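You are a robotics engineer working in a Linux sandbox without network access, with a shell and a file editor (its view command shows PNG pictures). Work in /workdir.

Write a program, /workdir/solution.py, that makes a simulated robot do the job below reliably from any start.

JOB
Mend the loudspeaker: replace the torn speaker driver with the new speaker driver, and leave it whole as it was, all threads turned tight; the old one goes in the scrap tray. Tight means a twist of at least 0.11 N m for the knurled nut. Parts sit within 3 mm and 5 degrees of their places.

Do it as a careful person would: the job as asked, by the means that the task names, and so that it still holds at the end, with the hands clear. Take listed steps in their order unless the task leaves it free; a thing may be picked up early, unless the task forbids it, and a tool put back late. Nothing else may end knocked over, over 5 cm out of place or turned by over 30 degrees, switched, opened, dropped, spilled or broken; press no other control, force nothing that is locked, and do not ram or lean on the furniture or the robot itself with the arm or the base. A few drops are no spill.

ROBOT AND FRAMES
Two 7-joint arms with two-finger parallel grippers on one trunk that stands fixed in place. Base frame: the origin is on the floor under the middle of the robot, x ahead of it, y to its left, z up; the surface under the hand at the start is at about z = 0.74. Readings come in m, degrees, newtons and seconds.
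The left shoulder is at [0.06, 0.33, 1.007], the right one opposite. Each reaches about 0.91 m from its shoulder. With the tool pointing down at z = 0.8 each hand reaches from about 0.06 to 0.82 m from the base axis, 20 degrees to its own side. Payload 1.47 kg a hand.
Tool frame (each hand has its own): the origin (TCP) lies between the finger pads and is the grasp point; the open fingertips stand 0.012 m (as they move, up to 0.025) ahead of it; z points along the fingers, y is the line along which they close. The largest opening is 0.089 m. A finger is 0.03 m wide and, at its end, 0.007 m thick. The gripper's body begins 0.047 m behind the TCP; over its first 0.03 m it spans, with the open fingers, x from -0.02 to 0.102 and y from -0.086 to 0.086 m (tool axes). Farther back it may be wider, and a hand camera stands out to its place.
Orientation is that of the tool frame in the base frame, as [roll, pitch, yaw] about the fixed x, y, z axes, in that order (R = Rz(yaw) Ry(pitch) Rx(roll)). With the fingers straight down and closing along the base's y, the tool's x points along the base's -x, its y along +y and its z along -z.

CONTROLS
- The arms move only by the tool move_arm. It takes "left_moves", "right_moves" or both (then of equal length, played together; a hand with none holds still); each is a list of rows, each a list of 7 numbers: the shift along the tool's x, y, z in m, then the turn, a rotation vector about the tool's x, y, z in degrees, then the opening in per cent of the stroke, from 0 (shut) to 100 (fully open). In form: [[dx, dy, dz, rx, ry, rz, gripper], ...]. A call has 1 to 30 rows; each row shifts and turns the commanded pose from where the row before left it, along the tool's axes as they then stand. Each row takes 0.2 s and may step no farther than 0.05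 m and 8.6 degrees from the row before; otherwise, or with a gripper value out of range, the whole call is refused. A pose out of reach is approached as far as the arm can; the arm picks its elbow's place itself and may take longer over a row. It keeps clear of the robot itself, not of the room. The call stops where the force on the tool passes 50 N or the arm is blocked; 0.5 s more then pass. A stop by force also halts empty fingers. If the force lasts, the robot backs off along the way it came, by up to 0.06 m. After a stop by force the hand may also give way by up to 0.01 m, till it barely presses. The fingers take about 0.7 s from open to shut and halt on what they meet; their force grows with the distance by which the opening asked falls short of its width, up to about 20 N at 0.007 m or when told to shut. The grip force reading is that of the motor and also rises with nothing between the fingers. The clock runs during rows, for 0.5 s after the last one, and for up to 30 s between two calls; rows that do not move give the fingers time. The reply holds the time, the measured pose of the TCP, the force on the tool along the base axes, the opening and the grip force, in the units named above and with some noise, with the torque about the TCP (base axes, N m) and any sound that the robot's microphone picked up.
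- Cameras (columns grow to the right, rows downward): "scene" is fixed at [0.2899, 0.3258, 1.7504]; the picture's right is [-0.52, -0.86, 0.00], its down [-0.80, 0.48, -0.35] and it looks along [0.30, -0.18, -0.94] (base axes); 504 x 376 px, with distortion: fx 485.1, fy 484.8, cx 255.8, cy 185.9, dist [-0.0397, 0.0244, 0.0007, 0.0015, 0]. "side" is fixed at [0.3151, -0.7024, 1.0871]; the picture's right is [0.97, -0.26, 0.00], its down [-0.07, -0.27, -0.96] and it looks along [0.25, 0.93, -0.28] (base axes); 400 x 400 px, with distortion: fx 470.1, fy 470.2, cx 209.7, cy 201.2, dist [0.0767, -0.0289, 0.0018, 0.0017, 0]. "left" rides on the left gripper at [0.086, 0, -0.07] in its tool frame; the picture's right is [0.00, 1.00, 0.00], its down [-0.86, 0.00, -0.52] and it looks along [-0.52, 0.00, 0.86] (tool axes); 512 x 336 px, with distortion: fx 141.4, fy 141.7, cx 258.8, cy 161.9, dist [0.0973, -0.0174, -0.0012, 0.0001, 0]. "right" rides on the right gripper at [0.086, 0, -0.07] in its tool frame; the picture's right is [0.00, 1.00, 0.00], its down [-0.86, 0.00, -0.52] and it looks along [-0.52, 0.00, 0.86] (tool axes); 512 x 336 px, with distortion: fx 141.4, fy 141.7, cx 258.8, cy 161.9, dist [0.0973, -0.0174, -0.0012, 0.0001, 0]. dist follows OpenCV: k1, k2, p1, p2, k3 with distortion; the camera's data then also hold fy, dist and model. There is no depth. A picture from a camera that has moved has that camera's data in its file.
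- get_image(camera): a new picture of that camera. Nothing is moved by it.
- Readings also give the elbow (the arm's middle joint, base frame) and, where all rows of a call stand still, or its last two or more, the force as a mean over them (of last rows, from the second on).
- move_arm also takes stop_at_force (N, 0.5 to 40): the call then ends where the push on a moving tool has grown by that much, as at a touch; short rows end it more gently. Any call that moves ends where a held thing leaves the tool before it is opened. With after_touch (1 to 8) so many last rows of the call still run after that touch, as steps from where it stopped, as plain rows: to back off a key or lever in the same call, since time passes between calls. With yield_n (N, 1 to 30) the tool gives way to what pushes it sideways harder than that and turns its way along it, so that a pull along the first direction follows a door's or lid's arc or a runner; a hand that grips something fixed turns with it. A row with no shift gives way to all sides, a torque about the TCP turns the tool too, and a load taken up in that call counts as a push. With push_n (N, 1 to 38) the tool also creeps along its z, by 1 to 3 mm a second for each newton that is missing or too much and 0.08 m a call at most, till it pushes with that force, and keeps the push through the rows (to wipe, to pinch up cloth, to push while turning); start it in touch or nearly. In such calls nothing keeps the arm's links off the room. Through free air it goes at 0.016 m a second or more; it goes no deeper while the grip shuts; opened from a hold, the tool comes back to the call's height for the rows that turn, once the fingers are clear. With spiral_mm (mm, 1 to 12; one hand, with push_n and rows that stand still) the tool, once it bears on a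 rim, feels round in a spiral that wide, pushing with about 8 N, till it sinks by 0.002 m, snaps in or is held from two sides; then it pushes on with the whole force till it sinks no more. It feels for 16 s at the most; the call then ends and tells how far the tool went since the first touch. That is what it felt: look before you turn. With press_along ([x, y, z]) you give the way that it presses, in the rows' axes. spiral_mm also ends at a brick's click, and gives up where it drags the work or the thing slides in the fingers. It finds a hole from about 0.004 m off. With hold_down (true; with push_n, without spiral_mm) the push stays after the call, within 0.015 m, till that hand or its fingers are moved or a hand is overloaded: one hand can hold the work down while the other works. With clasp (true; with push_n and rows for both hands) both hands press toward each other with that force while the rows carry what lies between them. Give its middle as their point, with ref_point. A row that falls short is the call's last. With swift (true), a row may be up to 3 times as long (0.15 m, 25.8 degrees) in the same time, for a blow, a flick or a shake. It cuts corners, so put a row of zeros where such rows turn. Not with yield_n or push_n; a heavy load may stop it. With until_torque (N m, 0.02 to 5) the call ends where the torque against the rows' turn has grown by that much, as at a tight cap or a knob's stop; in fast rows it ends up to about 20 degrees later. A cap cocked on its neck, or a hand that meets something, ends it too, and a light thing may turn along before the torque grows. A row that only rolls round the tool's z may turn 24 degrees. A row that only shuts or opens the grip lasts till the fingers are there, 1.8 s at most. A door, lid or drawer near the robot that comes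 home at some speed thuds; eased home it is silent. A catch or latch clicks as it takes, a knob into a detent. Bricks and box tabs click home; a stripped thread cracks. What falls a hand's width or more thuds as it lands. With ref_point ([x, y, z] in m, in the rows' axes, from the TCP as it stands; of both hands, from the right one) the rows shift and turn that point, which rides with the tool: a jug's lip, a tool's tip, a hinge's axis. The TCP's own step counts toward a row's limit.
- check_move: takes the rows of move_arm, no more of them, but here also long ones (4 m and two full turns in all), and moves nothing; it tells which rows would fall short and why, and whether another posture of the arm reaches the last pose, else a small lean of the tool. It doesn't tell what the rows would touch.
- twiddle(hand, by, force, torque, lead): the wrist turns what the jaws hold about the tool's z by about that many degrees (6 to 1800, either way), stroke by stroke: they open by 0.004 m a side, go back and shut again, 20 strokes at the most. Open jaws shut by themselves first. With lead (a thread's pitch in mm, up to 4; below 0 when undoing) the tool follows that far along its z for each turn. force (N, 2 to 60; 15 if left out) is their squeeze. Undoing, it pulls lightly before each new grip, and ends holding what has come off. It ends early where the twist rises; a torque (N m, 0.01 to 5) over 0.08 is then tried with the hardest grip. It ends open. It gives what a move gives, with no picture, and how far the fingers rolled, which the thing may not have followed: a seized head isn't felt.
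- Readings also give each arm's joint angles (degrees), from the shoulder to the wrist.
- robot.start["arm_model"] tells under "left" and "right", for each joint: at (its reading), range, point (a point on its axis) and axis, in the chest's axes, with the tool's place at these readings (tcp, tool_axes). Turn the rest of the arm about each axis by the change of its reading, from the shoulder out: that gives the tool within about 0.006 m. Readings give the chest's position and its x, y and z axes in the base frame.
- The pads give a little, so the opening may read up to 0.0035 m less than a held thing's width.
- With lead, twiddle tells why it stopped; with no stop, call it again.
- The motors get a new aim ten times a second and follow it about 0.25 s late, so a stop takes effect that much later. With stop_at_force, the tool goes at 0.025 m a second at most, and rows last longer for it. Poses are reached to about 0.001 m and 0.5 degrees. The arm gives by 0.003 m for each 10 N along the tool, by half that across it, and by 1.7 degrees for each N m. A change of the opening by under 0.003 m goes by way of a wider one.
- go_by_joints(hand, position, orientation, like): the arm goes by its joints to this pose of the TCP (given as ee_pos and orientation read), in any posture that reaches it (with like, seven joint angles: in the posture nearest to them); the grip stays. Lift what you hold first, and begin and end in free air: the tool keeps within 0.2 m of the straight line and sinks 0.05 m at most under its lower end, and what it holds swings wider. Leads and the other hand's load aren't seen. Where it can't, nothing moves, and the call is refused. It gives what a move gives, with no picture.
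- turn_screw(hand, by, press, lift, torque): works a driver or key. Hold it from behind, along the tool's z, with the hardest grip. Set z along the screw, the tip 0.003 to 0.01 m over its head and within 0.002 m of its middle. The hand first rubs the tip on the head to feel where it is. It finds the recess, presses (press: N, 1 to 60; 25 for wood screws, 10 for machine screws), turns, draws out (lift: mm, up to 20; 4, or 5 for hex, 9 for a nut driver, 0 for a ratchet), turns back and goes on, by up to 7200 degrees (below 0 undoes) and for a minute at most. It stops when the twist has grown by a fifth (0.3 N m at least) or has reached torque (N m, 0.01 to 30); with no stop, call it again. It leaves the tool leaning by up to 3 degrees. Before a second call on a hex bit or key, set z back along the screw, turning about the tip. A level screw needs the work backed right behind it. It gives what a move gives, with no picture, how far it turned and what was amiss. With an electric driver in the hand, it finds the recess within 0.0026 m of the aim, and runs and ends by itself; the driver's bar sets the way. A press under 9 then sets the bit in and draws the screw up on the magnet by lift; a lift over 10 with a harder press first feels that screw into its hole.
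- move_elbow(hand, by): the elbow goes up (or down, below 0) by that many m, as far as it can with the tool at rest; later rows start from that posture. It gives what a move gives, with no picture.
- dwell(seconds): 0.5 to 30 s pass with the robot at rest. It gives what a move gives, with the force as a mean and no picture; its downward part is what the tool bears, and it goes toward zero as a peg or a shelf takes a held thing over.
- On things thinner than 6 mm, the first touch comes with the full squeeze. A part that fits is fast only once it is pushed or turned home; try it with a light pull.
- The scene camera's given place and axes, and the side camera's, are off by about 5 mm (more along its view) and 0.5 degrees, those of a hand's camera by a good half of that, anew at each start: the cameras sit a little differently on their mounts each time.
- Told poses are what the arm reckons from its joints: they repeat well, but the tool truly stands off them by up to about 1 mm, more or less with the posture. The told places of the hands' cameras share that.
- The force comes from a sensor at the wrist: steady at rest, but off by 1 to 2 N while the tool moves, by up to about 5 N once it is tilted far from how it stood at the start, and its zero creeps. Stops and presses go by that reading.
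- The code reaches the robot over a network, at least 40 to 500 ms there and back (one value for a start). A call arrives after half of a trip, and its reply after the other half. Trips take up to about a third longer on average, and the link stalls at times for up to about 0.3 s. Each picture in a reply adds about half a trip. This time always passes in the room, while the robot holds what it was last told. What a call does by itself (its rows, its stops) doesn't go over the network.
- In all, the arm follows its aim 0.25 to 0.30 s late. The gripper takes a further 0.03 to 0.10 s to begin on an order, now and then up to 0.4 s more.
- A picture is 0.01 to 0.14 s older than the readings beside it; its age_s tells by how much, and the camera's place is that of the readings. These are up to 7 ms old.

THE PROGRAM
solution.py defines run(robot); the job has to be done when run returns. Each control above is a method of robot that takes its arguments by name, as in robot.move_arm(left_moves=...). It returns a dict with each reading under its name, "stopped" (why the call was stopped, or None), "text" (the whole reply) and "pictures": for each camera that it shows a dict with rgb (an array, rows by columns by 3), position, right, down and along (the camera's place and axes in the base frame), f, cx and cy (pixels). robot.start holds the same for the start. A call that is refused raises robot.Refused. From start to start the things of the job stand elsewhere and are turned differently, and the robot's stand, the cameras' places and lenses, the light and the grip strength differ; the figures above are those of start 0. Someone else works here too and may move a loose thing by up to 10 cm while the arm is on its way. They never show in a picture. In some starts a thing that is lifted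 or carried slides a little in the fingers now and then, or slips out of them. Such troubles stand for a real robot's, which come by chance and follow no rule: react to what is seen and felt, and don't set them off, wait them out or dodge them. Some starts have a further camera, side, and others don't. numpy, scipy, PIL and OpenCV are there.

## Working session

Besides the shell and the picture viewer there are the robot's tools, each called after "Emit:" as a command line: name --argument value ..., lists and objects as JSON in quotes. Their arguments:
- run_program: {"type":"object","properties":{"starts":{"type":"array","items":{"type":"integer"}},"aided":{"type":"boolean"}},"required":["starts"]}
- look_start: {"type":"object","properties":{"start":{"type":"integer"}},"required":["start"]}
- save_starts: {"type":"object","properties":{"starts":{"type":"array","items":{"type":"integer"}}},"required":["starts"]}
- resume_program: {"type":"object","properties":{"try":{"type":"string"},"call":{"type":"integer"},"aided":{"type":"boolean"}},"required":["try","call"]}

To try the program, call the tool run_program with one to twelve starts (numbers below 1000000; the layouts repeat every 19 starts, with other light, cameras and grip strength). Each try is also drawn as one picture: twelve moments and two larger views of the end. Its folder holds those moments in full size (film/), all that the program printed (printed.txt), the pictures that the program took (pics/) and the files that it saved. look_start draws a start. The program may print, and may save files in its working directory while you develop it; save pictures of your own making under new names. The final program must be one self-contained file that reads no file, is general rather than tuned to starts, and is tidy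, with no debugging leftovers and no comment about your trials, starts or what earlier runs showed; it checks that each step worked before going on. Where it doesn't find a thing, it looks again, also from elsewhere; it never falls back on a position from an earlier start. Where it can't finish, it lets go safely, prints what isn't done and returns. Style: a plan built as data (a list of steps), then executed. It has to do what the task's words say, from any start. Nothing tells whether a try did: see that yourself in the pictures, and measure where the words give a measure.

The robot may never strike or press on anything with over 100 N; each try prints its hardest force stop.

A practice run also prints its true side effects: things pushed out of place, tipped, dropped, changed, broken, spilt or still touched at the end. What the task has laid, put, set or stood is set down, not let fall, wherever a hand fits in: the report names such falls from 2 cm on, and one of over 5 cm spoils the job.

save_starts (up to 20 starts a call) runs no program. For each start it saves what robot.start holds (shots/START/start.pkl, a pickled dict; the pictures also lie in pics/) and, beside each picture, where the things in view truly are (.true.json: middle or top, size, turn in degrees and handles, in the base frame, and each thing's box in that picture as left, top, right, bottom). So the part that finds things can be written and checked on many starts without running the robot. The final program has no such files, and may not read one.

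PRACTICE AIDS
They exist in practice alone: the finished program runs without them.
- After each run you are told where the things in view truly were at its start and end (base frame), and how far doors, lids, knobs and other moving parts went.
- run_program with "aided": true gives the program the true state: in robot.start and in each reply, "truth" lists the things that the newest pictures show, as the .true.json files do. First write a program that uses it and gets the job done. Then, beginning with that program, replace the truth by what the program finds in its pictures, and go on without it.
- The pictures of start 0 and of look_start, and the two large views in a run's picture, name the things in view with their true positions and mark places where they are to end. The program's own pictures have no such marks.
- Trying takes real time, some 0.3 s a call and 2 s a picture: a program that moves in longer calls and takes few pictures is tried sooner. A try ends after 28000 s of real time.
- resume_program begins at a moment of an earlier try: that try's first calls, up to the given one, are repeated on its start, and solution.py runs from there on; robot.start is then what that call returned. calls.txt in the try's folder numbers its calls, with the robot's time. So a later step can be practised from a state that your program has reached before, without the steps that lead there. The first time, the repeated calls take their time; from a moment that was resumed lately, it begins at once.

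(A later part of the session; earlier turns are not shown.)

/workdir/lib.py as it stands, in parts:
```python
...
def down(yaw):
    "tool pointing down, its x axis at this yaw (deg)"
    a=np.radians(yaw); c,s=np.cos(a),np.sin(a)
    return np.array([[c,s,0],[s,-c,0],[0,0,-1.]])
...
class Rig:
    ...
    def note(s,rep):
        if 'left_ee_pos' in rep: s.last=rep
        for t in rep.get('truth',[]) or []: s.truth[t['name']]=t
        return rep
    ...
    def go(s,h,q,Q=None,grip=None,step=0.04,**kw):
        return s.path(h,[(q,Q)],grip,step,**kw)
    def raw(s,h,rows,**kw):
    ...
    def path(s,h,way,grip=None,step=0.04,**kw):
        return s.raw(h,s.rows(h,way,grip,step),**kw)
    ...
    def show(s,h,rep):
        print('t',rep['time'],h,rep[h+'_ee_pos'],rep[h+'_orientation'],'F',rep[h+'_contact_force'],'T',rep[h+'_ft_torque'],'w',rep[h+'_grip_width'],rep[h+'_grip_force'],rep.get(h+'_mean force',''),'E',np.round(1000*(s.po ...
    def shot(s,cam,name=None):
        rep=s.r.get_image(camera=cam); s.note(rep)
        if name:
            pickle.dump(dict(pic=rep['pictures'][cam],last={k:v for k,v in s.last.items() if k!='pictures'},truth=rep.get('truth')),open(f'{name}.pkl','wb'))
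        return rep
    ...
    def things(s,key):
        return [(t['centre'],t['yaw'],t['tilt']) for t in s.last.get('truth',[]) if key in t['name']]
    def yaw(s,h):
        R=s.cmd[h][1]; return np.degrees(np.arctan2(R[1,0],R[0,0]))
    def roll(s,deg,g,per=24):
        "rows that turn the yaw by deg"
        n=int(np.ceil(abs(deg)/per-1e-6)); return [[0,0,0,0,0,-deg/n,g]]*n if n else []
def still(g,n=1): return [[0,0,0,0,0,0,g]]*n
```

```bash
cd /workdir; cut -c1-200 runs/008_start0/printed.txt | sed -n 8,62p; ls runs/008_start0/pics/*.png
```

```text
t 388.4 left [0.6067, 0.1798, 0.8998] [179.8, 0.1, -124.2] F [0.4, -0.3, 0.0] T [0.03, 0.04, -0.02] w 0.0609 0.1  E [ 0.7 -0.5 -0.2]  []
t 390.0 left [0.6059, 0.1801, 0.8446] [179.9, 0.1, -124.0] F [-0.3, 0.1, -0.5] T [-0.01, -0.04, -0.02] w 0.0609 0.0  E [-0.1 -0.2 -0.4]  []
t 391.9 left [0.6061, 0.1801, 0.8354] [-180.0, 0.1, -124.0] F [-0.1, -0.1, 0.5] T [0.0, -0.04, -0.01] w 0.0609 0.5  E [ 0.1 -0.2  0. ] stopped in row 6 (left hand): the force on the tool changed by as
t 392.8 left [0.6062, 0.1802, 0.8374] [-180.0, 0.1, -124.0] F [-0.4, 0.2, -0.3] T [-0.02, -0.05, -0.02] w 0.0609 0.0  E [ 0.2 -0.1  0. ]  []
t 394.1 left [0.6062, 0.1802, 0.8375] [-180.0, 0.1, -124.0] F [-0.1, 0.1, -0.1] T [-0.02, -0.01, -0.01] w 0.0519 19.8 [-0.46, 0.18, 0.04] E [ 0.2 -0.1  0.1]  []
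t 395.4 left [0.6061, 0.1804, 0.8395] [-180.0, 0.1, -124.0] F [-0.6, 0.1, -1.2] T [-0.01, -0.07, -0.02] w 0.0519 19.4  E [0.1 0.1 0.1]  []
t 396.5 left [0.6062, 0.1804, 0.8393] [-180.0, 0.1, -124.0] F [-0.6, 0.1, -1.7] T [-0.01, -0.08, -0.02] w 0.0519 19.4 [-0.58, 0.11, -1.63] E [ 0.2  0.1 -0.1]  []
t 397.6 left [0.6065, 0.1801, 0.8431] [-180.0, 0.1, -124.0] F [-0.6, 0.4, -1.7] T [-0.05, -0.09, -0.02] w 0.0519 19.9  E [ 0.5 -0.2 -0.3]  []
t 398.7 left [0.6064, 0.1801, 0.8435] [-180.0, 0.1, -124.0] F [-0.5, 0.3, -1.6] T [-0.04, -0.07, -0.01] w 0.0519 19.9 [-0.48, 0.15, -1.63] E [ 0.4 -0.2  0.1]  []
t 399.8 left [0.6057, 0.1807, 0.8495] [-180.0, 0.1, -124.0] F [-0.5, 0.1, -1.7] T [-0.01, -0.07, -0.02] w 0.0519 20.1  E [-0.3  0.4  0.1]  []
t 400.9 left [0.6058, 0.1806, 0.8493] [-180.0, 0.1, -124.0] F [-0.5, 0.1, -1.6] T [-0.01, -0.06, -0.01] w 0.0519 19.8 [-0.37, 0.03, -1.68] E [-0.2  0.3 -0.1]  []
t 402.2 left [0.6061, 0.1805, 0.8609] [-180.0, 0.1, -124.0] F [-0.3, 0.0, -1.9] T [0.01, -0.04, -0.02] w 0.0519 20.0  E [0.1 0.2 0.5]  []
t 403.4 left [0.606, 0.1805, 0.8605] [-180.0, 0.1, -124.0] F [-0.3, -0.1, -1.9] T [0.03, -0.04, -0.01] w 0.0519 20.0 [-0.3, -0.1, -1.76] E [0.  0.2 0.1]  []
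t 405.5 left [0.606, 0.1805, 0.8859] [-180.0, 0.1, -124.0] F [-0.5, 0.0, -1.8] T [0.0, -0.05, -0.01] w 0.0519 19.8  E [0.  0.2 0.5]  []
t 406.6 left [0.6062, 0.1805, 0.8858] [-180.0, 0.1, -124.0] F [-0.4, 0.2, -1.9] T [-0.03, -0.04, -0.02] w 0.0519 20.2 [-0.39, 0.05, -1.86] E [0.2 0.2 0.4]  []
[([0.606, 0.18, 0.855], -124.0, 0)]
t 408.4 left [0.6055, 0.1797, 0.8552] [-180.0, 0.1, -124.1] F [-0.5, 0.0, -1.7] T [0.01, -0.06, -0.01] w 0.0519 20.1  E [-0.5 -0.6 -0.2]  []
offset 0 0 0
t 412.1 left [0.6062, 0.1801, 0.8378] [180.0, 0.2, -124.1] F [-0.5, 0.1, 0.4] T [0.11, -0.21, 0.0] w 0.0519 20.3  E [ 0.2 -0.2  0. ] stopped in row 10 (left hand): the force on the tool changed by as 
[([0.606, 0.18, 0.807], -124.0, 0)] [([0.588, 0.154, 0.783], -124.0, 0)]
offset 1 0 0
t 417.7 left [0.6057, 0.1793, 0.8379] [180.0, 0.1, -124.0] F [-0.2, -0.1, -0.4] T [-0.07, -0.06, 0.03] w 0.0519 19.4  E [ 0.3 -0.2  0. ] stopped in row 11 (left hand): the force on the tool changed by
[([0.606, 0.179, 0.807], -124.0, 0)] [([0.588, 0.154, 0.783], -124.0, 0)]
offset 2 0 0
t 422.0 left [0.6052, 0.1783, 0.8495] [180.0, 0.2, -124.1] F [-0.4, 0.3, -0.1] T [0.07, -0.11, 0.0] w 0.0519 19.9  E [ 0.3 -0.3  0. ] stopped in row 4 (left hand): the force on the tool changed by as 
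[([0.605, 0.178, 0.819], -124.0, 0)] [([0.588, 0.154, 0.783], -124.0, 0)]
offset 3 0 0
t 425.8 left [0.6043, 0.1774, 0.8497] [-180.0, 0.2, -124.1] F [-0.3, -0.2, -0.4] T [0.03, -0.1, -0.03] w 0.0519 20.2  E [-0.  -0.4  0. ] stopped in row 4 (left hand): the force on the tool changed by 
[([0.604, 0.177, 0.819], -124.0, 0)] [([0.588, 0.154, 0.783], -124.0, 0)]
offset 0 1 0
t 429.5 left [0.6072, 0.1798, 0.8493] [180.0, 0.1, -124.0] F [-0.6, 0.2, -0.2] T [-0.06, -0.01, -0.01] w 0.0519 19.8  E [0.4 0.1 0. ] stopped in row 4 (left hand): the force on the tool changed by as 
[([0.607, 0.179, 0.818], -124.0, 0)] [([0.588, 0.154, 0.783], -124.0, 0)]
offset 0 2 0
t 433.4 left [0.6082, 0.1793, 0.8497] [180.0, 0.2, -124.1] F [-0.3, -0.3, -0.3] T [0.06, -0.04, 0.0] w 0.0519 19.9  E [0.5 0.1 0. ] stopped in row 4 (left hand): the force on the tool changed by as mu
[([0.608, 0.179, 0.819], -124.0, 0)] [([0.588, 0.154, 0.783], -124.0, 0)]
offset 0 3 0
t 437.1 left [0.6082, 0.1788, 0.8496] [180.0, 0.1, -124.1] F [-1.0, 0.1, -0.6] T [0.05, -0.06, -0.04] w 0.0519 19.5  E [-0.3  0.2  0. ] stopped in row 4 (left hand): the force on the tool changed by a
[([0.608, 0.178, 0.819], -124.0, 0)] [([0.588, 0.154, 0.783], -124.0, 0)]
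offset 0 0 1
t 440.9 left [0.6057, 0.1801, 0.8487] [179.8, 0.1, -123.2] F [-0.6, 0.1, -2.2] T [-0.04, -0.04, -0.12] w 0.0519 20.3  E [-0.3 -0.2  0. ] stopped in row 5 (left hand): the force on the tool changed by 
[([0.606, 0.18, 0.818], -123.0, 0)] [([0.588, 0.154, 0.783], -124.0, 0)]
offset 0 0 2
t 444.9 left [0.6066, 0.1804, 0.8493] [179.9, 0.0, -122.1] F [-0.2, 0.3, -0.3] T [-0.12, -0.04, -0.03] w 0.0519 19.6  E [0.6 0.1 0. ] stopped in row 5 (left hand): the force on the tool changed by as 
[([0.607, 0.179, 0.818], -122.0, 0)] [([0.588, 0.154, 0.783], -124.0, 0)]
t 447.4 left [0.6061, 0.1802, 0.8852] [-179.8, 0.1, -124.2] F [-0.1, 0.1, -1.2] T [-0.02, -0.02, -0.01] w 0.0519 19.9  E [ 0.1 -0.1 -0.2]  []
t 450.1 left [0.4204, 0.2897, 0.8854] [-179.9, 0.1, -90.0] F [-0.3, -0.1, -1.7] T [0.02, -0.04, -0.01] w 0.0519 20.1  E [ 0.4 -0.3 -0. ]  []
t 451.4 left [0.4207, 0.2886, 0.8006] [-179.9, 0.1, -90.2] F [-0.2, -1.4, 0.6] T [-0.03, -0.16, -0.04] w 0.0519 20.0  E [ 0.7 -1.4  0.6]  []
t 452.5 left [0.4204, 0.2897, 0.8008] [-179.9, 0.1, -90.0] F [-0.3, 0.1, -1.7] T [-0.01, -0.04, -0.01] w 0.0519 19.6  E [ 0.4 -0.3  0. ] stopped in row 2 (left hand): the force on the tool changed by 
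t 454.3 left [0.4208, 0.2895, 0.8006] [-179.8, 0.1, -90.0] F [-0.3, -0.1, -0.5] T [0.01, -0.04, -0.01] w 0.0717 0.1 [-0.17, -0.06, -0.63] E [ 0.8 -0.5 -0.2]  []
t 455.6 left [0.4206, 0.2894, 0.9001] [-179.7, 0.0, -90.0] F [-0.6, 0.0, -0.3] T [0.0, -0.07, -0.02] w 0.0717 0.0  E [ 0.6 -0.6  0.1]  []
t 458.6 left [0.6061, 0.1804, 0.8998] [-179.9, -0.3, -124.0] F [-0.2, 0.3, -0.5] T [-0.05, -0.01, -0.01] w 0.0885 0.1  E [ 0.1  0.1 -0.2]  []
t 460.5 left [0.6058, 0.1806, 0.8502] [-179.9, -0.3, -124.1] F [-0.6, 0.1, -0.4] T [-0.02, -0.07, -0.02] w 0.0885 0.1  E [-0.2  0.3  0.2]  []
runs/008_start0/pics/207_left.png
runs/008_start0/pics/211_left.png
runs/008_start0/pics/213_left.png
runs/008_start0/pics/216_left.png
runs/008_start0/pics/222_left.png
runs/008_start0/pics/233_left.png
runs/008_start0/pics/234_side.png
runs/008_start0/pics/238_left.png
runs/008_start0/pics/243_left.png
runs/008_start0/pics/247_left.png
runs/008_start0/pics/251_left.png
runs/008_start0/pics/255_left.png
runs/008_start0/pics/259_left.png
runs/008_start0/pics/264_left.png
runs/008_start0/pics/268_left.png
runs/008_start0/pics/272_left.png
runs/008_start0/pics/278_side.png
runs/008_start0/pics/281_left.png
runs/008_start0/pics/283_left.png
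runs/008_start0/pics/284_side.png
runs/008_start0/pics/287_left.png
```

```bash
cd /workdir; python3 - <<'E'
from PIL import Image
P='runs/008_start0/pics/'
M=Image.new('RGB',(1980,1500))
for k,n in enumerate(['216','233','287']): M.paste(Image.open(P+n+'_left.png').crop((150,30,370,280)).resize((660,750),Image.BICUBIC),(k*660,0))
M.paste(Image.open(P+'211_left.png').crop((190,110,330,260)).resize((660,707),Image.BICUBIC),(0,760))
M.paste(Image.open(P+'213_left.png').crop((190,110,330,260)).resize((660,707),Image.BICUBIC),(660,760))
M.paste(Image.open(P+'234_side.png').crop((150,130,290,280)).resize((660,707),Image.BICUBIC),(1320,760))
M.save('my/a.png')
E
```

```text
(no output)
```

View /workdir/my/a.png

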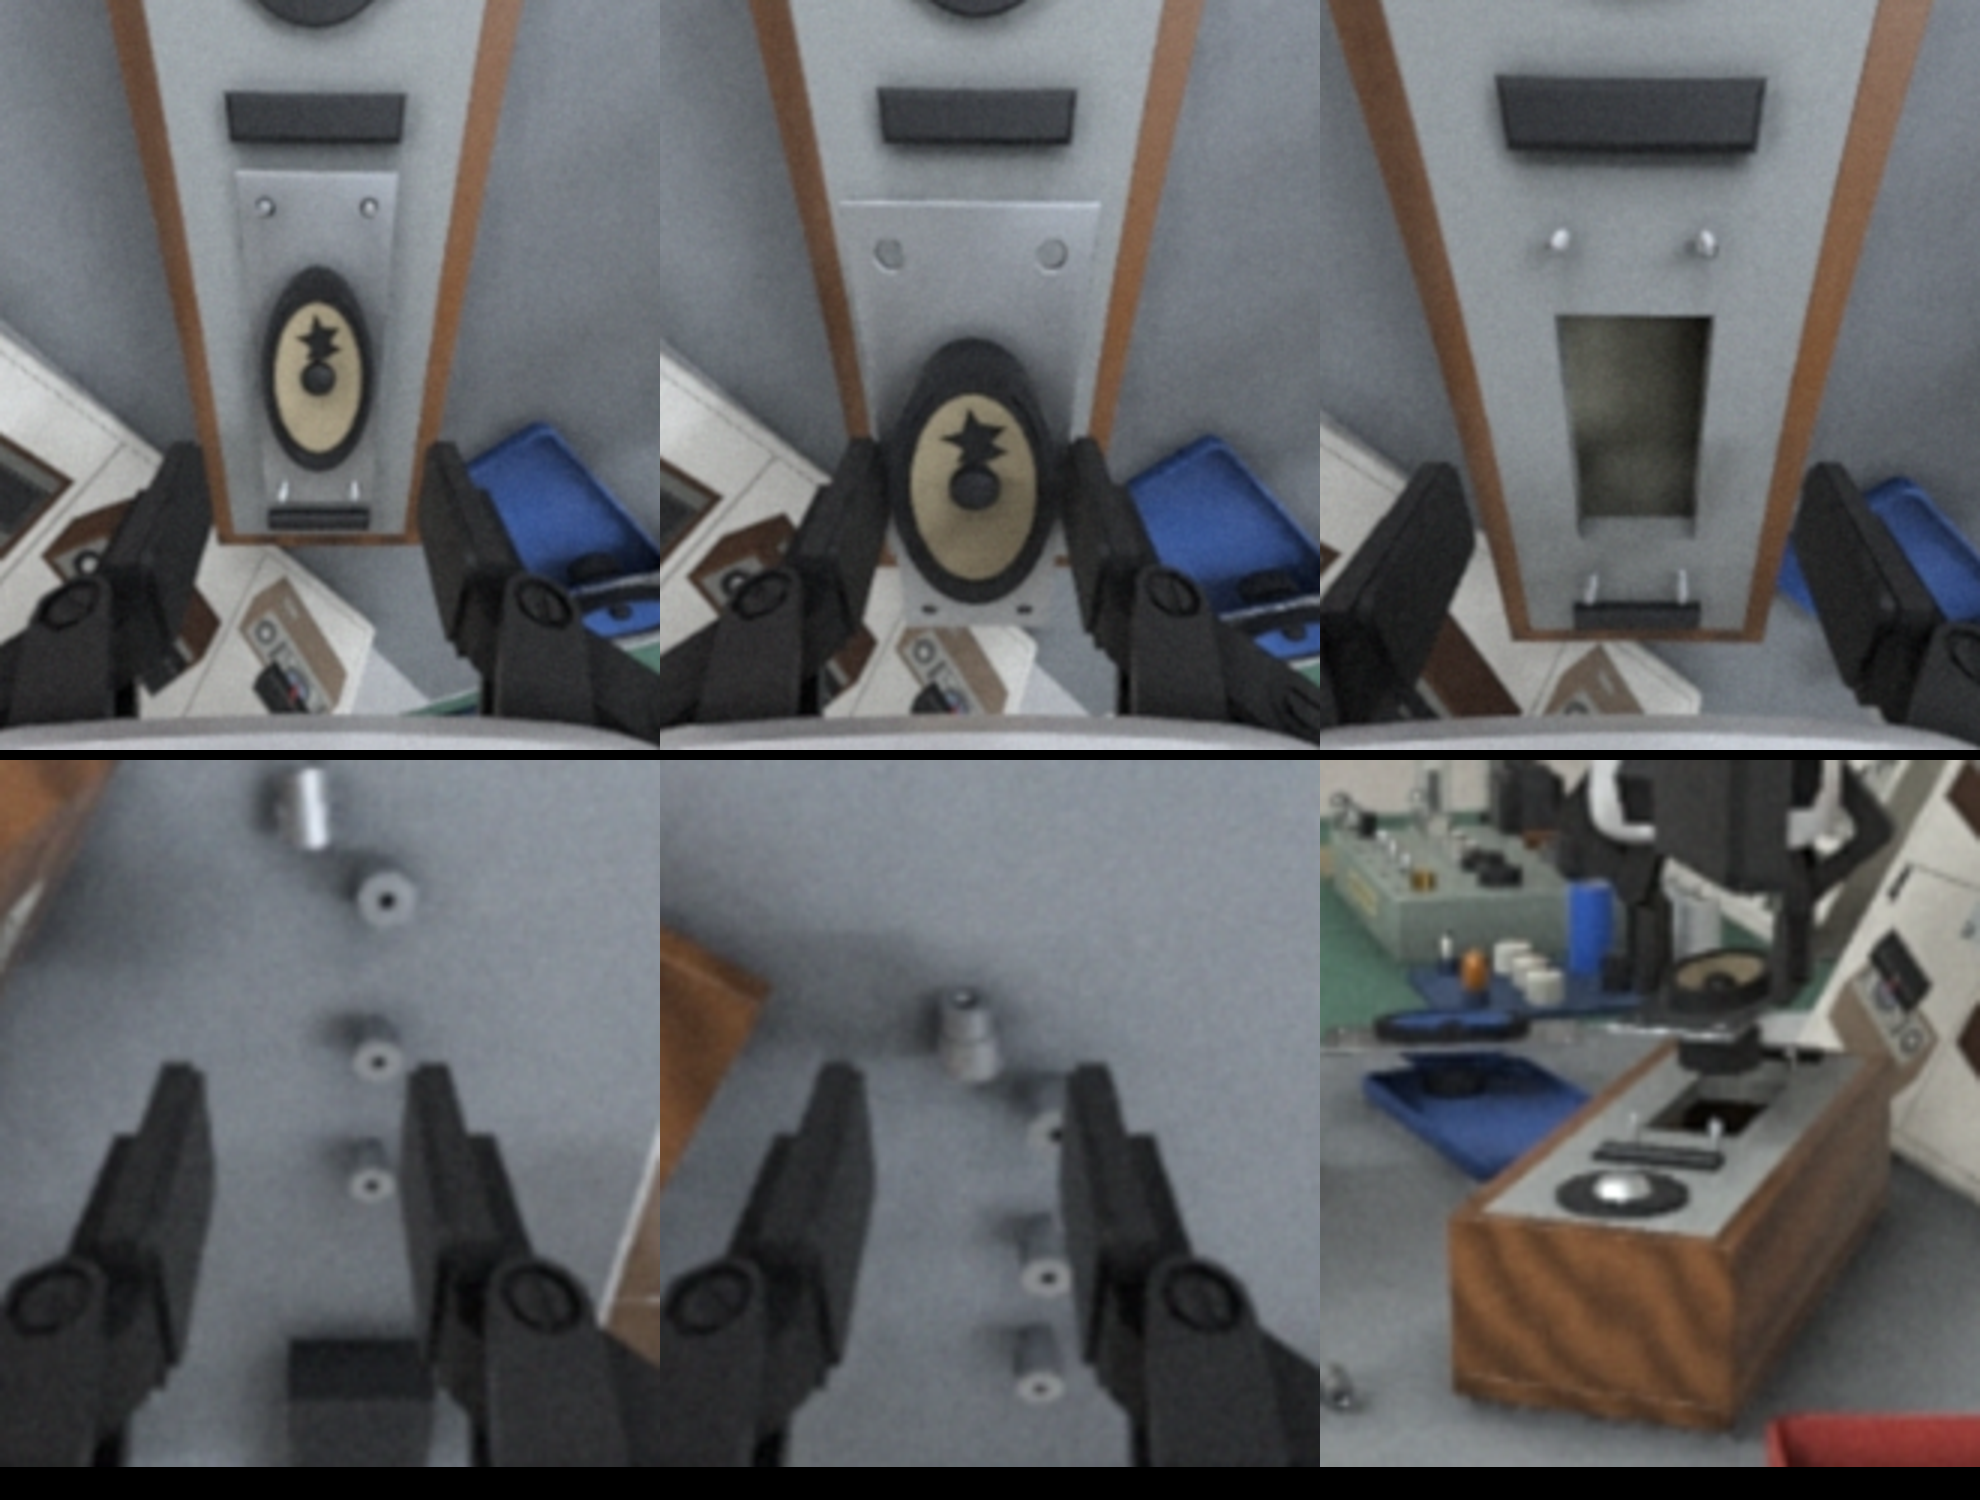

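```bash
cd /workdir; cat > solution.py <<'E'
import sys,time; sys.path.insert(0,'/workdir')
from lib import *
def run(robot):
    g=Rig(robot); h='left'; g.grip[h]=0
    c=np.array([0.5853,0.1189,0]); O=25
    g.quiet=True
    g.go(h,[c[0],c[1],0.868],down(122))  if False else g.raw(h,g.roll(212,0))
    for dx,dy in [(0,0),(1,0),(2,0),(3,0),(0,1),(0,2),(-1,0),(-2,0),(0,-1),(0,-2),(0,0)]:
        p=c+np.array([dx,dy,0])/1000
        print('offset',dx,dy,end=' ')
        g.quiet=True
        g.go(h,[p[0],p[1],0.867],step=0.004)
        g.quiet=False
        g.go(h,[p[0],p[1],0.853],step=0.002,stop_at_force=3)
        g.quiet=True
        if (dx,dy)!=(0,0): g.go(h,[p[0],p[1],0.867],step=0.004)
        elif g.last['time']<110: g.go(h,[p[0],p[1],0.867],step=0.004)
    g.quiet=False
    g.shot(h); print(g.things('nut'))
    g.raw(h,[[0,0,0.001,0,0,0,0]]+still(0,2))
    for i in range(10):
        rep=g.raw(h,g.roll(-288,0)+still(0,2),until_torque=0.05)
        g.shot(h); print(g.things('nut'))
        if rep['stopped']: break
        if i==0: g.raw(h,[[0,0,-0.002,0,0,0,0]]+still(0,3)); g.raw(h,[[0,0,0.002,0,0,0,0]])
        g.raw(h,still(O)+[[0,0,0.00056,0,0,0,O]]+g.roll(288,O)+still(0,2))
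    print(rep['text'])
    g.raw(h,still(O)+g.roll(60,O)+still(O,2))
    g.raw(h,still(0,3))
    for i in range(14):
        g.raw(h,g.roll(-3,0)+still(0,2))
    g.shot(h); print(g.things('nut'))
    g.raw(h,still(O,3))
E
```

```text
(no output)
```

Emit:
resume_program --try "007_start0" --call 42 --aided true

```text
start 0: the program ran to its end; ended at 238 s after 78 calls; force stops 0; side effects: none; picture: runs/009_start0/film.png
truly, at the start (base frame, m): loudspeaker cabinet middle [0.588, 0.153, 0.783], turned -124.0 degrees; new speaker driver middle [0.548, 0.477, 0.765], turned 170.0 degrees; speaker grille middle [0.606, 0.18, 0.828], turned -124.0 degrees; speaker scrap top [0.593, -0.145, 0.744], turned -104.0 degrees; spares tray middle [0.562, 0.416, 0.747], turned -80.0 degrees; scrap tray middle [0.593, -0.145, 0.754], turned -104.0 degrees
truly, at the end (base frame, m): loudspeaker cabinet middle [0.588, 0.153, 0.783], turned -124.0 degrees; new speaker driver middle [0.548, 0.477, 0.765], turned 170.0 degrees; knurled nut middle [0.626, 0.241, 0.826], turned -124.0 degrees; knurled nut middle [0.655, 0.222, 0.826], turned -124.0 degrees; knurled nut middle [0.557, 0.138, 0.826], turned -124.0 degrees; knurled nut middle [0.585, 0.119, 0.826], turned -34.0 degrees; speaker grille middle [0.401, 0.399, 0.753], turned -90.0 degrees; torn speaker driver middle [0.606, 0.18, 0.806], turned -124.0 degrees; speaker scrap top [0.593, -0.145, 0.744], turned -104.0 degrees; scrap tray middle [0.593, -0.145, 0.754], turned -104.0 degrees; loudspeaker leaflet middle [0.846, 0.255, 0.873], turned -86.0 degrees; spares tray middle [0.562, 0.416, 0.747], turned -80.0 degrees; screen cloth middle [0.809, -0.172, 0.753], its own corners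 [[0.691, -0.276, 0.741], [0.902, -0.276, 0.741], [0.919, -0.079, 0.744], [0.701, -0.074, 0.742]], 43% lying open
.0 left [0.5846, 0.1189, 0.8539] [-179.9, 0.2, 23.9] F [0.6, -0.3, -0.2] T [-0.04, -0.02, 0.01] w 0.0135 20.2 [0.53, -0.73, -0.14] E [ 0.2 -0.1  0. ]  []
t 220.3 left [0.5845, 0.1188, 0.8539] [-179.9, 0.2, 20.9] F [-0.3, 0.1, 0.0] T [-0.01, -0.05, -0.01] w 0.0135 19.9 [-0.09, 0.03, 0.11] E [ 0.1 -0.2  0. ]  []
t 221.6 left [0.5843, 0.1187, 0.8538] [-179.8, 0.2, 17.9] F [-0.3, 0.3, -0.2] T [0.0, -0.05, -0.01] w 0.0135 20.3 [-0.34, 0.32, 0.0] E [-0.1 -0.3 -0.1]  []
t 222.9 left [0.5842, 0.1187, 0.8538] [-179.8, 0.2, 15.1] F [-0.1, 0.1, -0.1] T [-0.05, -0.01, -0.03] w 0.0132 19.9 [-0.27, -0.02, -0.07] E [-0.2 -0.3 -0.1]  []
t 224.2 left [0.5843, 0.1188, 0.8538] [-179.9, 0.2, 12.2] F [-0.2, -0.2, -0.3] T [-0.05, -0.01, 0.0] w 0.0132 20.2 [-0.27, -0.31, -0.18] E [-0.1 -0.2 -0.1]  []
t 225.6 left [0.5844, 0.1188, 0.8538] [-179.8, 0.2, 9.2] F [-0.3, 0.1, 0.0] T [0.01, -0.09, 0.0] w 0.0129 20.0 [-0.07, 0.12, -0.07] E [ 0.  -0.2 -0.1]  []
t 226.9 left [0.5844, 0.1188, 0.8538] [-179.8, 0.2, 6.0] F [0.1, 0.2, 0.0] T [0.01, 0.0, 0.01] w 0.0129 19.7 [-0.1, 0.4, 0.05] E [ 0.  -0.2 -0.1]  []
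t 228.2 left [0.5844, 0.1188, 0.8538] [-179.8, 0.2, 3.0] F [-0.2, -0.3, -0.1] T [0.0, -0.02, 0.02] w 0.0129 19.4 [-0.26, -0.03, 0.01] E [ 0.  -0.2 -0.1]  []
t 229.5 left [0.5844, 0.1188, 0.8538] [-179.8, 0.2, 0.1] F [-0.2, 0.1, 0.1] T [-0.04, -0.04, 0.02] w 0.0129 19.3 [-0.28, -0.12, -0.12] E [ 0.  -0.2 -0.1]  []
t 230.8 left [0.5844, 0.1188, 0.8538] [-179.8, 0.2, -2.9] F [-0.6, 0.4, -0.1] T [-0.01, -0.1, 0.02] w 0.0129 19.9 [-0.47, 0.14, -0.06] E [ 0.  -0.2 -0.1]  []
t 232.1 left [0.5843, 0.1188, 0.8538] [-179.8, 0.2, -5.9] F [-0.5, 0.2, -0.2] T [-0.02, -0.07, 0.03] w 0.0132 19.9 [-0.32, 0.27, -0.28] E [-0.1 -0.2 -0.1]  []
t 233.5 left [0.5844, 0.1188, 0.8538] [-179.8, 0.2, -9.0] F [0.1, -0.4, -0.2] T [0.05, -0.02, 0.02] w 0.0132 19.9 [-0.16, -0.16, -0.08] E [ 0.  -0.2 -0.1]  []
t 234.8 left [0.5844, 0.1188, 0.8538] [-179.8, 0.2, -11.8] F [0.0, 0.3, -0.2] T [-0.08, 0.0, 0.04] w 0.0132 20.0 [0.0, 0.04, -0.03] E [ 0.  -0.2 -0.1]  []
t 236.1 left [0.5844, 0.1188, 0.8538] [-179.8, 0.2, -15.1] F [-0.8, 0.4, 0.2] T [-0.01, -0.04, 0.05] w 0.0132 19.5 [-0.24, 0.33, 0.01] E [ 0.  -0.2 -0.1]  []
[([0.626, 0.241, 0.826], -124.0, 0), ([0.655, 0.222, 0.826], -124.0, 0), ([0.557, 0.138, 0.826], -124.0, 0), ([0.585, 0.119, 0.826], -34.0, 0)]
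t 237.9 left [0.5844, 0.1188, 0.8538] [-179.8, 0.2, -15.1] F [-0.3, 0.0, 0.1] T [0.01, -0.03, -0.01] w 0.0225 0.1 [-0.24, 0.29, -0.03] E [ 0.  -0.2 -0.1]  []
```

```bash
cd /workdir; grep -v -E '^(right_|left_|chest|time)' runs/009_start0/printed.txt | sed 's/stopped in row \([0-9]*\).*asked/STOP\1/' | cut -c1-190 
```

```text
offset 0 0 t 106.5 left [0.5854, 0.1189, 0.8623] [180.0, 0.1, 121.7] F [-0.2, 0.3, -0.3] T [-0.05, -0.02, 0.0] w 0.0141 19.8  E [0.1 0.  0. ] STOP5; the c []
offset 1 0 t 110.2 left [0.5862, 0.119, 0.863] [180.0, 0.0, 121.7] F [-0.3, 0.2, -0.1] T [-0.02, 0.01, 0.0] w 0.0141 19.8  E [-0.1  0.1  0. ] STOP5; the c []
offset 2 0 t 113.8 left [0.587, 0.1187, 0.8635] [180.0, 0.0, 121.7] F [0.2, 0.1, 0.2] T [-0.02, 0.01, 0.0] w 0.0141 20.0  E [-0.3 -0.2  0. ] STOP4; the c []
offset 3 0 t 117.2 left [0.5882, 0.1194, 0.8637] [180.0, 0.0, 121.7] F [0.1, 0.0, 0.4] T [-0.02, -0.01, 0.01] w 0.0141 20.1  E [-0.1  0.5  0. ] STOP4; the c []
offset 0 1 t 120.8 left [0.585, 0.1195, 0.8626] [180.0, 0.1, 121.7] F [-0.3, -0.4, -0.1] T [-0.05, -0.03, 0.01] w 0.0141 20.3  E [-0.3 -0.4  0. ] STOP6; the c []
offset 0 2 t 124.3 left [0.585, 0.1214, 0.8638] [180.0, 0.0, 121.7] F [0.2, 0.2, 0.0] T [-0.03, 0.01, 0.0] w 0.0141 20.2  E [-0.3  0.5  0. ] STOP4; the c []
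offset -1 0 t 128.1 left [0.5847, 0.1186, 0.859] [179.9, 0.2, 121.7] F [2.6, -1.3, -0.4] T [-0.06, -0.07, 0.01] w 0.0141 20.2  E [ 0.4 -0.3  0. ] STOP6; the c []
offset -2 0 t 132.2 left [0.5839, 0.1189, 0.8619] [179.9, 0.1, 121.7] F [1.3, 0.0, -0.9] T [-0.07, -0.04, 0.01] w 0.0141 20.2  E [0.6 0.  0. ] STOP6; the c []
offset 0 -1 t 135.9 left [0.5854, 0.1182, 0.8627] [180.0, 0.0, 121.7] F [-0.8, 0.6, -0.2] T [-0.03, 0.0, 0.0] w 0.0141 20.4  E [0.1 0.3 0. ] STOP5; the c []
offset 0 -2 t 139.4 left [0.5856, 0.1175, 0.8631] [180.0, 0.0, 121.7] F [-0.4, 0.5, -0.2] T [-0.03, -0.04, -0.01] w 0.0141 20.3  E [0.3 0.6 0. ] STOP4; the c []
offset 0 0 t 143.2 left [0.585, 0.1187, 0.8592] [180.0, 0.1, 121.7] F [0.2, -0.2, 0.1] T [-0.04, -0.05, -0.01] w 0.0141 20.5  E [-0.3 -0.2  0. ] STOP6; the c []
[([0.655, 0.222, 0.826], -124.0, 0), ([0.557, 0.138, 0.826], -124.0, 0), ([0.585, 0.119, 0.831], -18.0, 0)]
t 144.9 left [0.585, 0.1187, 0.8592] [180.0, 0.1, 121.7] F [-2.1, -1.2, 2.3] T [-0.06, 0.0, 0.01] w 0.0141 19.8 [-2.19, -0.9, 2.33] E [-0.3 -0.2  1. ]  []
t 148.4 left [0.585, 0.1188, 0.8586] [-180.0, 0.0, -165.9] F [-0.1, 0.1, -0.2] T [-0.05, -0.02, -0.01] w 0.0141 19.8 [-0.14, -0.13, 0.15] E [-0.3 -0.1  0.4]  []
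[([0.626, 0.241, 0.826], -124.0, 0), ([0.655, 0.222, 0.826], -124.0, 0), ([0.557, 0.138, 0.826], -124.0, 0), ([0.585, 0.119, 0.83], 54.0, 0)]
t 150.2 left [0.585, 0.1188, 0.8586] [-180.0, 0.0, -165.9] F [0.8, -0.2, -5.1] T [-0.08, -0.06, -0.02] w 0.0141 20.0 [1.3, -0.4, -4.45] E [-0.3 -0.1 -1.6]  []
t 151.2 left [0.585, 0.1188, 0.8586] [-180.0, 0.0, -165.9] F [-1.3, 0.7, -1.2] T [-0.05, -0.01, 0.0] w 0.0141 20.0  E [-0.3 -0.1  0.4]  []
t 155.9 left [0.585, 0.1187, 0.8575] [-179.8, 0.1, 122.2] F [-1.5, -0.5, 0.2] T [-0.06, -0.01, 0.01] w 0.0129 20.4 [-1.3, -0.37, 0.04] E [-0.3 -0.2 -0.1]  []
t 160.6 left [0.5851, 0.1189, 0.857] [179.9, -0.1, -165.9] F [0.7, -0.4, 0.1] T [-0.04, -0.05, -0.02] w 0.0129 20.2 [0.4, -0.39, -0.04] E [-0.2  0.  -0.6]  []
[([0.626, 0.241, 0.826], -124.0, 0), ([0.655, 0.222, 0.826], -124.0, 0), ([0.557, 0.138, 0.826], -124.0, 0), ([0.585, 0.119, 0.83], 127.0, 0)]
t 166.3 left [0.5852, 0.1184, 0.8584] [-179.9, 0.2, 122.0] F [-2.8, -0.8, 2.3] T [-0.08, -0.02, 0.02] w 0.0141 20.3 [-1.7, -0.33, 0.85] E [-0.1 -0.5  1.3]  []
t 169.8 left [0.5851, 0.1189, 0.8577] [179.9, 0.2, -165.9] F [-0.6, -0.6, 2.7] T [-0.02, 0.0, -0.01] w 0.0141 19.9 [-0.74, -0.53, 2.5] E [-0.2  0.   0.6]  []
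[([0.626, 0.241, 0.826], -124.0, 0), ([0.655, 0.222, 0.826], -124.0, 0), ([0.557, 0.138, 0.826], -124.0, 0), ([0.585, 0.119, 0.829], -160.0, 0)]
t 174.9 left [0.5848, 0.1187, 0.8569] [-179.8, 0.1, 122.1] F [-0.2, -0.3, 0.2] T [-0.07, 0.0, 0.02] w 0.0135 20.2 [-0.19, -0.24, 0.2] E [-0.5 -0.2  0.4]  []
t 178.4 left [0.5849, 0.1189, 0.8563] [179.9, 0.1, -166.1] F [-1.4, -2.0, 0.0] T [-0.06, -0.01, 0.01] w 0.0135 20.2 [-1.2, -1.78, 0.15] E [-0.4  0.  -0.2]  []
[([0.626, 0.241, 0.826], -124.0, 0), ([0.655, 0.222, 0.826], -124.0, 0), ([0.557, 0.138, 0.826], -124.0, 0), ([0.585, 0.119, 0.828], -89.0, 0)]
t 183.4 left [0.5846, 0.119, 0.8555] [-179.9, 0.2, 121.7] F [-2.6, -0.4, 0.0] T [-0.07, 0.07, -0.01] w 0.0135 20.0 [-2.06, -0.27, -0.04] E [-0.7  0.1 -0.5]  []
t 188.1 left [0.5849, 0.1187, 0.855] [179.9, 0.0, -165.8] F [0.6, -0.5, -2.0] T [-0.04, -0.07, -0.01] w 0.0129 19.5 [-0.07, -0.48, -0.47] E [-0.4 -0.2 -1. ]  []
[([0.626, 0.241, 0.826], -124.0, 0), ([0.655, 0.222, 0.826], -124.0, 0), ([0.557, 0.138, 0.826], -124.0, 0), ([0.585, 0.119, 0.828], -9.0, 0)]
t 193.9 left [0.585, 0.1185, 0.8563] [-179.9, 0.3, 121.8] F [-2.5, -1.0, 2.3] T [-0.06, -0.01, 0.01] w 0.0141 19.7 [-1.33, -0.54, 1.0] E [-0.3 -0.4  0.9]  []
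t 197.4 left [0.5854, 0.119, 0.8558] [-179.8, 0.0, -166.1] F [-0.5, -0.3, 2.5] T [-0.04, -0.02, -0.01] w 0.0141 19.9 [-0.72, -0.49, 2.4] E [0.1 0.1 0.4]  []
[([0.626, 0.241, 0.826], -124.0, 0), ([0.655, 0.222, 0.826], -124.0, 0), ([0.557, 0.138, 0.826], -124.0, 0), ([0.585, 0.119, 0.827], 65.0, 0)]
t 202.5 left [0.5846, 0.119, 0.854] [179.9, 0.1, 121.9] F [-2.2, -1.0, -0.1] T [0.0, 0.03, 0.01] w 0.0135 20.0 [-2.12, -0.72, -0.17] E [-0.7  0.1 -0.8]  []
t 206.0 left [0.5846, 0.1187, 0.8535] [179.9, -0.2, -166.0] F [-0.9, -2.1, 0.0] T [-0.06, 0.0, 0.0] w 0.0135 19.8 [-1.0, -2.38, -0.17] E [-0.7 -0.2 -1.3]  []
[([0.626, 0.241, 0.826], -124.0, 0), ([0.655, 0.222, 0.826], -124.0, 0), ([0.557, 0.138, 0.826], -124.0, 0), ([0.585, 0.119, 0.827], 136.0, 0)]
t 211.0 left [0.5849, 0.1181, 0.8544] [179.9, -0.2, 122.1] F [-1.2, -2.1, 0.1] T [-0.05, -0.01, -0.01] w 0.0135 19.8 [-1.27, -1.88, 0.13] E [-0.4 -0.8  0.1]  []
t 213.7 left [0.5844, 0.119, 0.8539] [179.9, 0.3, -32.7] F [-1.0, -1.0, 0.4] T [-0.05, 0.04, 0.03] w 0.0129 20.1  E [0. 0. 0.] STOP8; the commanded pose is n []
[([0.626, 0.241, 0.826], -124.0, 0), ([0.655, 0.222, 0.826], -124.0, 0), ([0.557, 0.138, 0.826], -124.0, 0), ([0.585, 0.119, 0.826], -10.0, 0)]
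left joints allow a turn about the tool's z of: [200.0, -210.0]
STOP8; the commanded pose is now the measured one
t 216.2 left [0.5842, 0.1191, 0.8538] [-179.8, 0.2, 27.0] F [-0.1, 0.1, -0.5] T [-0.01, 0.0, -0.01] w 0.0225 0.2 [-0.25, -0.01, -0.01] E [-0.2  0.1 -0.1]  []
t 217.7 left [0.5844, 0.1188, 0.8539] [-179.9, 0.2, 26.9] F [0.5, -0.9, -0.2] T [-0.06, -0.05, -0.03] w 0.0141 19.9 [0.31, -0.5, -0.23] E [ 0.  -0.2  0. ]  []
t 219.0 left [0.5846, 0.1189, 0.8539] [-179.9, 0.2, 23.9] F [0.6, -0.3, -0.2] T [-0.04, -0.02, 0.01] w 0.0135 20.2 [0.53, -0.73, -0.14] E [ 0.2 -0.1  0. ]  []
t 220.3 left [0.5845, 0.1188, 0.8539] [-179.9, 0.2, 20.9] F [-0.3, 0.1, 0.0] T [-0.01, -0.05, -0.01] w 0.0135 19.9 [-0.09, 0.03, 0.11] E [ 0.1 -0.2  0. ]  []
t 221.6 left [0.5843, 0.1187, 0.8538] [-179.8, 0.2, 17.9] F [-0.3, 0.3, -0.2] T [0.0, -0.05, -0.01] w 0.0135 20.3 [-0.34, 0.32, 0.0] E [-0.1 -0.3 -0.1]  []
t 222.9 left [0.5842, 0.1187, 0.8538] [-179.8, 0.2, 15.1] F [-0.1, 0.1, -0.1] T [-0.05, -0.01, -0.03] w 0.0132 19.9 [-0.27, -0.02, -0.07] E [-0.2 -0.3 -0.1]  []
t 224.2 left [0.5843, 0.1188, 0.8538] [-179.9, 0.2, 12.2] F [-0.2, -0.2, -0.3] T [-0.05, -0.01, 0.0] w 0.0132 20.2 [-0.27, -0.31, -0.18] E [-0.1 -0.2 -0.1]  []
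t 225.6 left [0.5844, 0.1188, 0.8538] [-179.8, 0.2, 9.2] F [-0.3, 0.1, 0.0] T [0.01, -0.09, 0.0] w 0.0129 20.0 [-0.07, 0.12, -0.07] E [ 0.  -0.2 -0.1]  []
t 226.9 left [0.5844, 0.1188, 0.8538] [-179.8, 0.2, 6.0] F [0.1, 0.2, 0.0] T [0.01, 0.0, 0.01] w 0.0129 19.7 [-0.1, 0.4, 0.05] E [ 0.  -0.2 -0.1]  []
t 228.2 left [0.5844, 0.1188, 0.8538] [-179.8, 0.2, 3.0] F [-0.2, -0.3, -0.1] T [0.0, -0.02, 0.02] w 0.0129 19.4 [-0.26, -0.03, 0.01] E [ 0.  -0.2 -0.1]  []
t 229.5 left [0.5844, 0.1188, 0.8538] [-179.8, 0.2, 0.1] F [-0.2, 0.1, 0.1] T [-0.04, -0.04, 0.02] w 0.0129 19.3 [-0.28, -0.12, -0.12] E [ 0.  -0.2 -0.1]  []
t 230.8 left [0.5844, 0.1188, 0.8538] [-179.8, 0.2, -2.9] F [-0.6, 0.4, -0.1] T [-0.01, -0.1, 0.02] w 0.0129 19.9 [-0.47, 0.14, -0.06] E [ 0.  -0.2 -0.1]  []
t 232.1 left [0.5843, 0.1188, 0.8538] [-179.8, 0.2, -5.9] F [-0.5, 0.2, -0.2] T [-0.02, -0.07, 0.03] w 0.0132 19.9 [-0.32, 0.27, -0.28] E [-0.1 -0.2 -0.1]  []
t 233.5 left [0.5844, 0.1188, 0.8538] [-179.8, 0.2, -9.0] F [0.1, -0.4, -0.2] T [0.05, -0.02, 0.02] w 0.0132 19.9 [-0.16, -0.16, -0.08] E [ 0.  -0.2 -0.1]  []
t 234.8 left [0.5844, 0.1188, 0.8538] [-179.8, 0.2, -11.8] F [0.0, 0.3, -0.2] T [-0.08, 0.0, 0.04] w 0.0132 20.0 [0.0, 0.04, -0.03] E [ 0.  -0.2 -0.1]  []
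t 236.1 left [0.5844, 0.1188, 0.8538] [-179.8, 0.2, -15.1] F [-0.8, 0.4, 0.2] T [-0.01, -0.04, 0.05] w 0.0132 19.5 [-0.24, 0.33, 0.01] E [ 0.  -0.2 -0.1]  []
[([0.626, 0.241, 0.826], -124.0, 0), ([0.655, 0.222, 0.826], -124.0, 0), ([0.557, 0.138, 0.826], -124.0, 0), ([0.585, 0.119, 0.826], -34.0, 0)]
t 237.9 left [0.5844, 0.1188, 0.8538] [-179.8, 0.2, -15.1] F [-0.3, 0.0, 0.1] T [0.01, -0.03, -0.01] w 0.0225 0.1 [-0.24, 0.29, -0.03] E [ 0.  -0.2 -0.1]  []
```

```bash
cd /workdir; tail -4 runs/009_start0/calls.txt; cat > solution.py <<'E'
import sys,time; sys.path.insert(0,'/workdir')
from lib import *
def run(robot):
    g=Rig(robot); h='left'; O=25
    g.quiet=True
    def tz(n=5): return np.round([g.raw(h,still(g.grip[h]))['left_ft_torque'][2] for _ in range(n)],2)
    print('open',tz(8))
    g.raw(h,still(0,3)); print('shut',tz())
    for i in range(16):
        rep=g.raw(h,g.roll(-8,0,4)+still(0))
        t=tz(3)
        if i%2: g.shot(h)
        print(round(g.yaw(h)),rep['left_orientation'][2],rep['left_ft_torque'][2],t,rep['left_grip_width'],rep['left_contact_force'],g.things('nut')[-1],g.things('cabinet'), [l for l in rep['text'].split('\n') if not l.startswith(('left','right','chest','time'))])
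    g.raw(h,still(O,3)); g.raw(h,g.roll(100,O))
    g.quiet=False
    for tq in (0.2,0.3,0.5,0.8):
        rep=g.note(robot.twiddle(hand=h,by=90,torque=tq)); g.show(h,rep); g.shot(h); print(g.things('nut')[-1],g.things('cabinet'))
E
```

```text
117 234.8 s move_arm
118 236.1 s move_arm
119 236.3 s get_image
120 237.9 s move_arm
```

Emit:
resume_program --try "009_start0" --call 120 --aided true

```text
start 0: the program ran to its end; ended at 378 s after 96 calls; force stops 0; side effects: none; picture: runs/010_start0/film.png
truly, at the start (base frame, m): loudspeaker cabinet middle [0.588, 0.153, 0.783], turned -124.0 degrees; new speaker driver middle [0.548, 0.477, 0.765], turned 170.0 degrees; speaker grille middle [0.606, 0.18, 0.828], turned -124.0 degrees; speaker scrap top [0.593, -0.145, 0.744], turned -104.0 degrees; spares tray middle [0.562, 0.416, 0.747], turned -80.0 degrees; scrap tray middle [0.593, -0.145, 0.754], turned -104.0 degrees
truly, at the end (base frame, m): loudspeaker cabinet middle [0.588, 0.153, 0.783], turned -124.0 degrees; new speaker driver middle [0.548, 0.477, 0.765], turned 170.0 degrees; knurled nut middle [0.626, 0.241, 0.826], turned -124.0 degrees; knurled nut middle [0.655, 0.222, 0.826], turned -124.0 degrees; knurled nut middle [0.557, 0.138, 0.826], turned -124.0 degrees; knurled nut middle [0.585, 0.119, 0.826], turned -44.0 degrees; speaker grille middle [0.401, 0.399, 0.753], turned -90.0 degrees; torn speaker driver middle [0.606, 0.18, 0.806], turned -124.0 degrees; speaker scrap top [0.593, -0.145, 0.744], turned -104.0 degrees; scrap tray middle [0.593, -0.145, 0.754], turned -104.0 degrees; loudspeaker leaflet middle [0.846, 0.255, 0.873], turned -86.0 degrees; spares tray middle [0.562, 0.416, 0.747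], turned -80.0 degrees; screen cloth middle [0.809, -0.172, 0.753], its own corners [[0.691, -0.276, 0.741], [0.902, -0.276, 0.741], [0.919, -0.079, 0.744], [0.701, -0.074, 0.742]], 43% lying open
 -0.01  0.  ] 0.0129 [-0.7, 0.1, -0.1] ([0.585, 0.119, 0.826], -40.0, 0) [([0.588, 0.153, 0.783], -124.0, 0)] []
-71 -70.8 0.07 [0.04 0.04 0.03] 0.0135 [-0.8, 0.1, 0.0] ([0.585, 0.119, 0.826], -40.0, 0) [([0.588, 0.153, 0.783], -124.0, 0)] []
-79 -78.8 0.04 [0.02 0.02 0.03] 0.0141 [-0.4, -0.3, -0.1] ([0.585, 0.119, 0.826], -41.0, 0) [([0.588, 0.153, 0.783], -124.0, 0)] []
-87 -86.9 0.04 [0.02 0.02 0.01] 0.0141 [-0.5, 0.3, -0.1] ([0.585, 0.119, 0.826], -41.0, 0) [([0.588, 0.153, 0.783], -124.0, 0)] []
-95 -95.2 -0.01 [-0.02 -0.02 -0.03] 0.0135 [-0.1, 0.1, -0.1] ([0.585, 0.119, 0.826], -41.0, 0) [([0.588, 0.153, 0.783], -124.0, 0)] []
-103 -103.1 -0.04 [-0.04 -0.04 -0.06] 0.0132 [-0.7, 0.5, 0.0] ([0.585, 0.119, 0.826], -41.0, 0) [([0.588, 0.153, 0.783], -124.0, 0)] []
-111 -110.9 0.04 [0.04 0.05 0.05] 0.0132 [-0.1, -0.3, -0.1] ([0.585, 0.119, 0.826], -41.0, 0) [([0.588, 0.153, 0.783], -124.0, 0)] []
-119 -118.7 0.05 [0.03 0.04 0.02] 0.0135 [-0.5, 0.0, -0.1] ([0.585, 0.119, 0.826], -41.0, 0) [([0.588, 0.153, 0.783], -124.0, 0)] []
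-127 -126.8 0.03 [0.03 0.02 0.03] 0.0141 [1.1, 1.3, 0.1] ([0.585, 0.119, 0.826], -41.0, 0) [([0.588, 0.153, 0.783], -124.0, 0)] []
-135 -135.0 0.02 [ 0.   -0.01 -0.01] 0.0141 [-0.7, 0.3, 0.0] ([0.585, 0.119, 0.826], -41.0, 0) [([0.588, 0.153, 0.783], -124.0, 0)] []
-143 -143.1 -0.03 [-0.04 -0.03 -0.04] 0.0135 [0.5, 0.2, 0.0] ([0.585, 0.119, 0.826], -41.0, 0) [([0.588, 0.153, 0.783], -124.0, 0)] []
t 330.7 left [0.5847, 0.1193, 0.8543] [179.7, 0.1, -133.0] F [-0.3, 0.1, 0.0] T [0.0, -0.03, -0.02] w 0.0219 0.0 [-0.42, 0.02, 0.1] E [0.3 0.5 0.3]  ['fingers rolled: 90.0', 'strokes: 2']
([0.585, 0.119, 0.826], -42.0, 0) [([0.588, 0.153, 0.783], -124.0, 0)]
t 345.0 left [0.584, 0.1186, 0.8542] [179.8, 0.0, -162.9] F [-0.5, 0.0, 0.0] T [0.0, -0.06, -0.01] w 0.0216 0.0 [-0.52, 0.16, -0.02] E [-0.4 -0.2  0.2]  ['fingers rolled: 90.0', 'strokes: 2']
([0.585, 0.119, 0.826], -43.0, 0) [([0.588, 0.153, 0.783], -124.0, 0)]
t 358.4 left [0.584, 0.1188, 0.854] [179.9, -0.4, 167.1] F [-0.5, 0.1, -0.3] T [-0.01, -0.07, -0.01] w 0.0216 0.0 [-0.38, -0.04, -0.31] E [-0.4  0.   0. ]  ['fingers rolled: 90.0', 'strokes: 2']
([0.585, 0.119, 0.826], -43.0, 0) [([0.588, 0.153, 0.783], -124.0, 0)]
t 378.1 left [0.5842, 0.1186, 0.8538] [179.9, -0.1, -162.9] F [-0.3, 0.0, -0.2] T [0.01, -0.05, -0.02] w 0.0216 0.0 [-0.38, 0.03, -0.27] E [-0.2 -0.2 -0.2]  ['fingers rolled: 90.0', 'strokes: 2']
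([0.585, 0.119, 0.826], -44.0, 0) [([0.588, 0.153, 0.783], -124.0, 0)]
```

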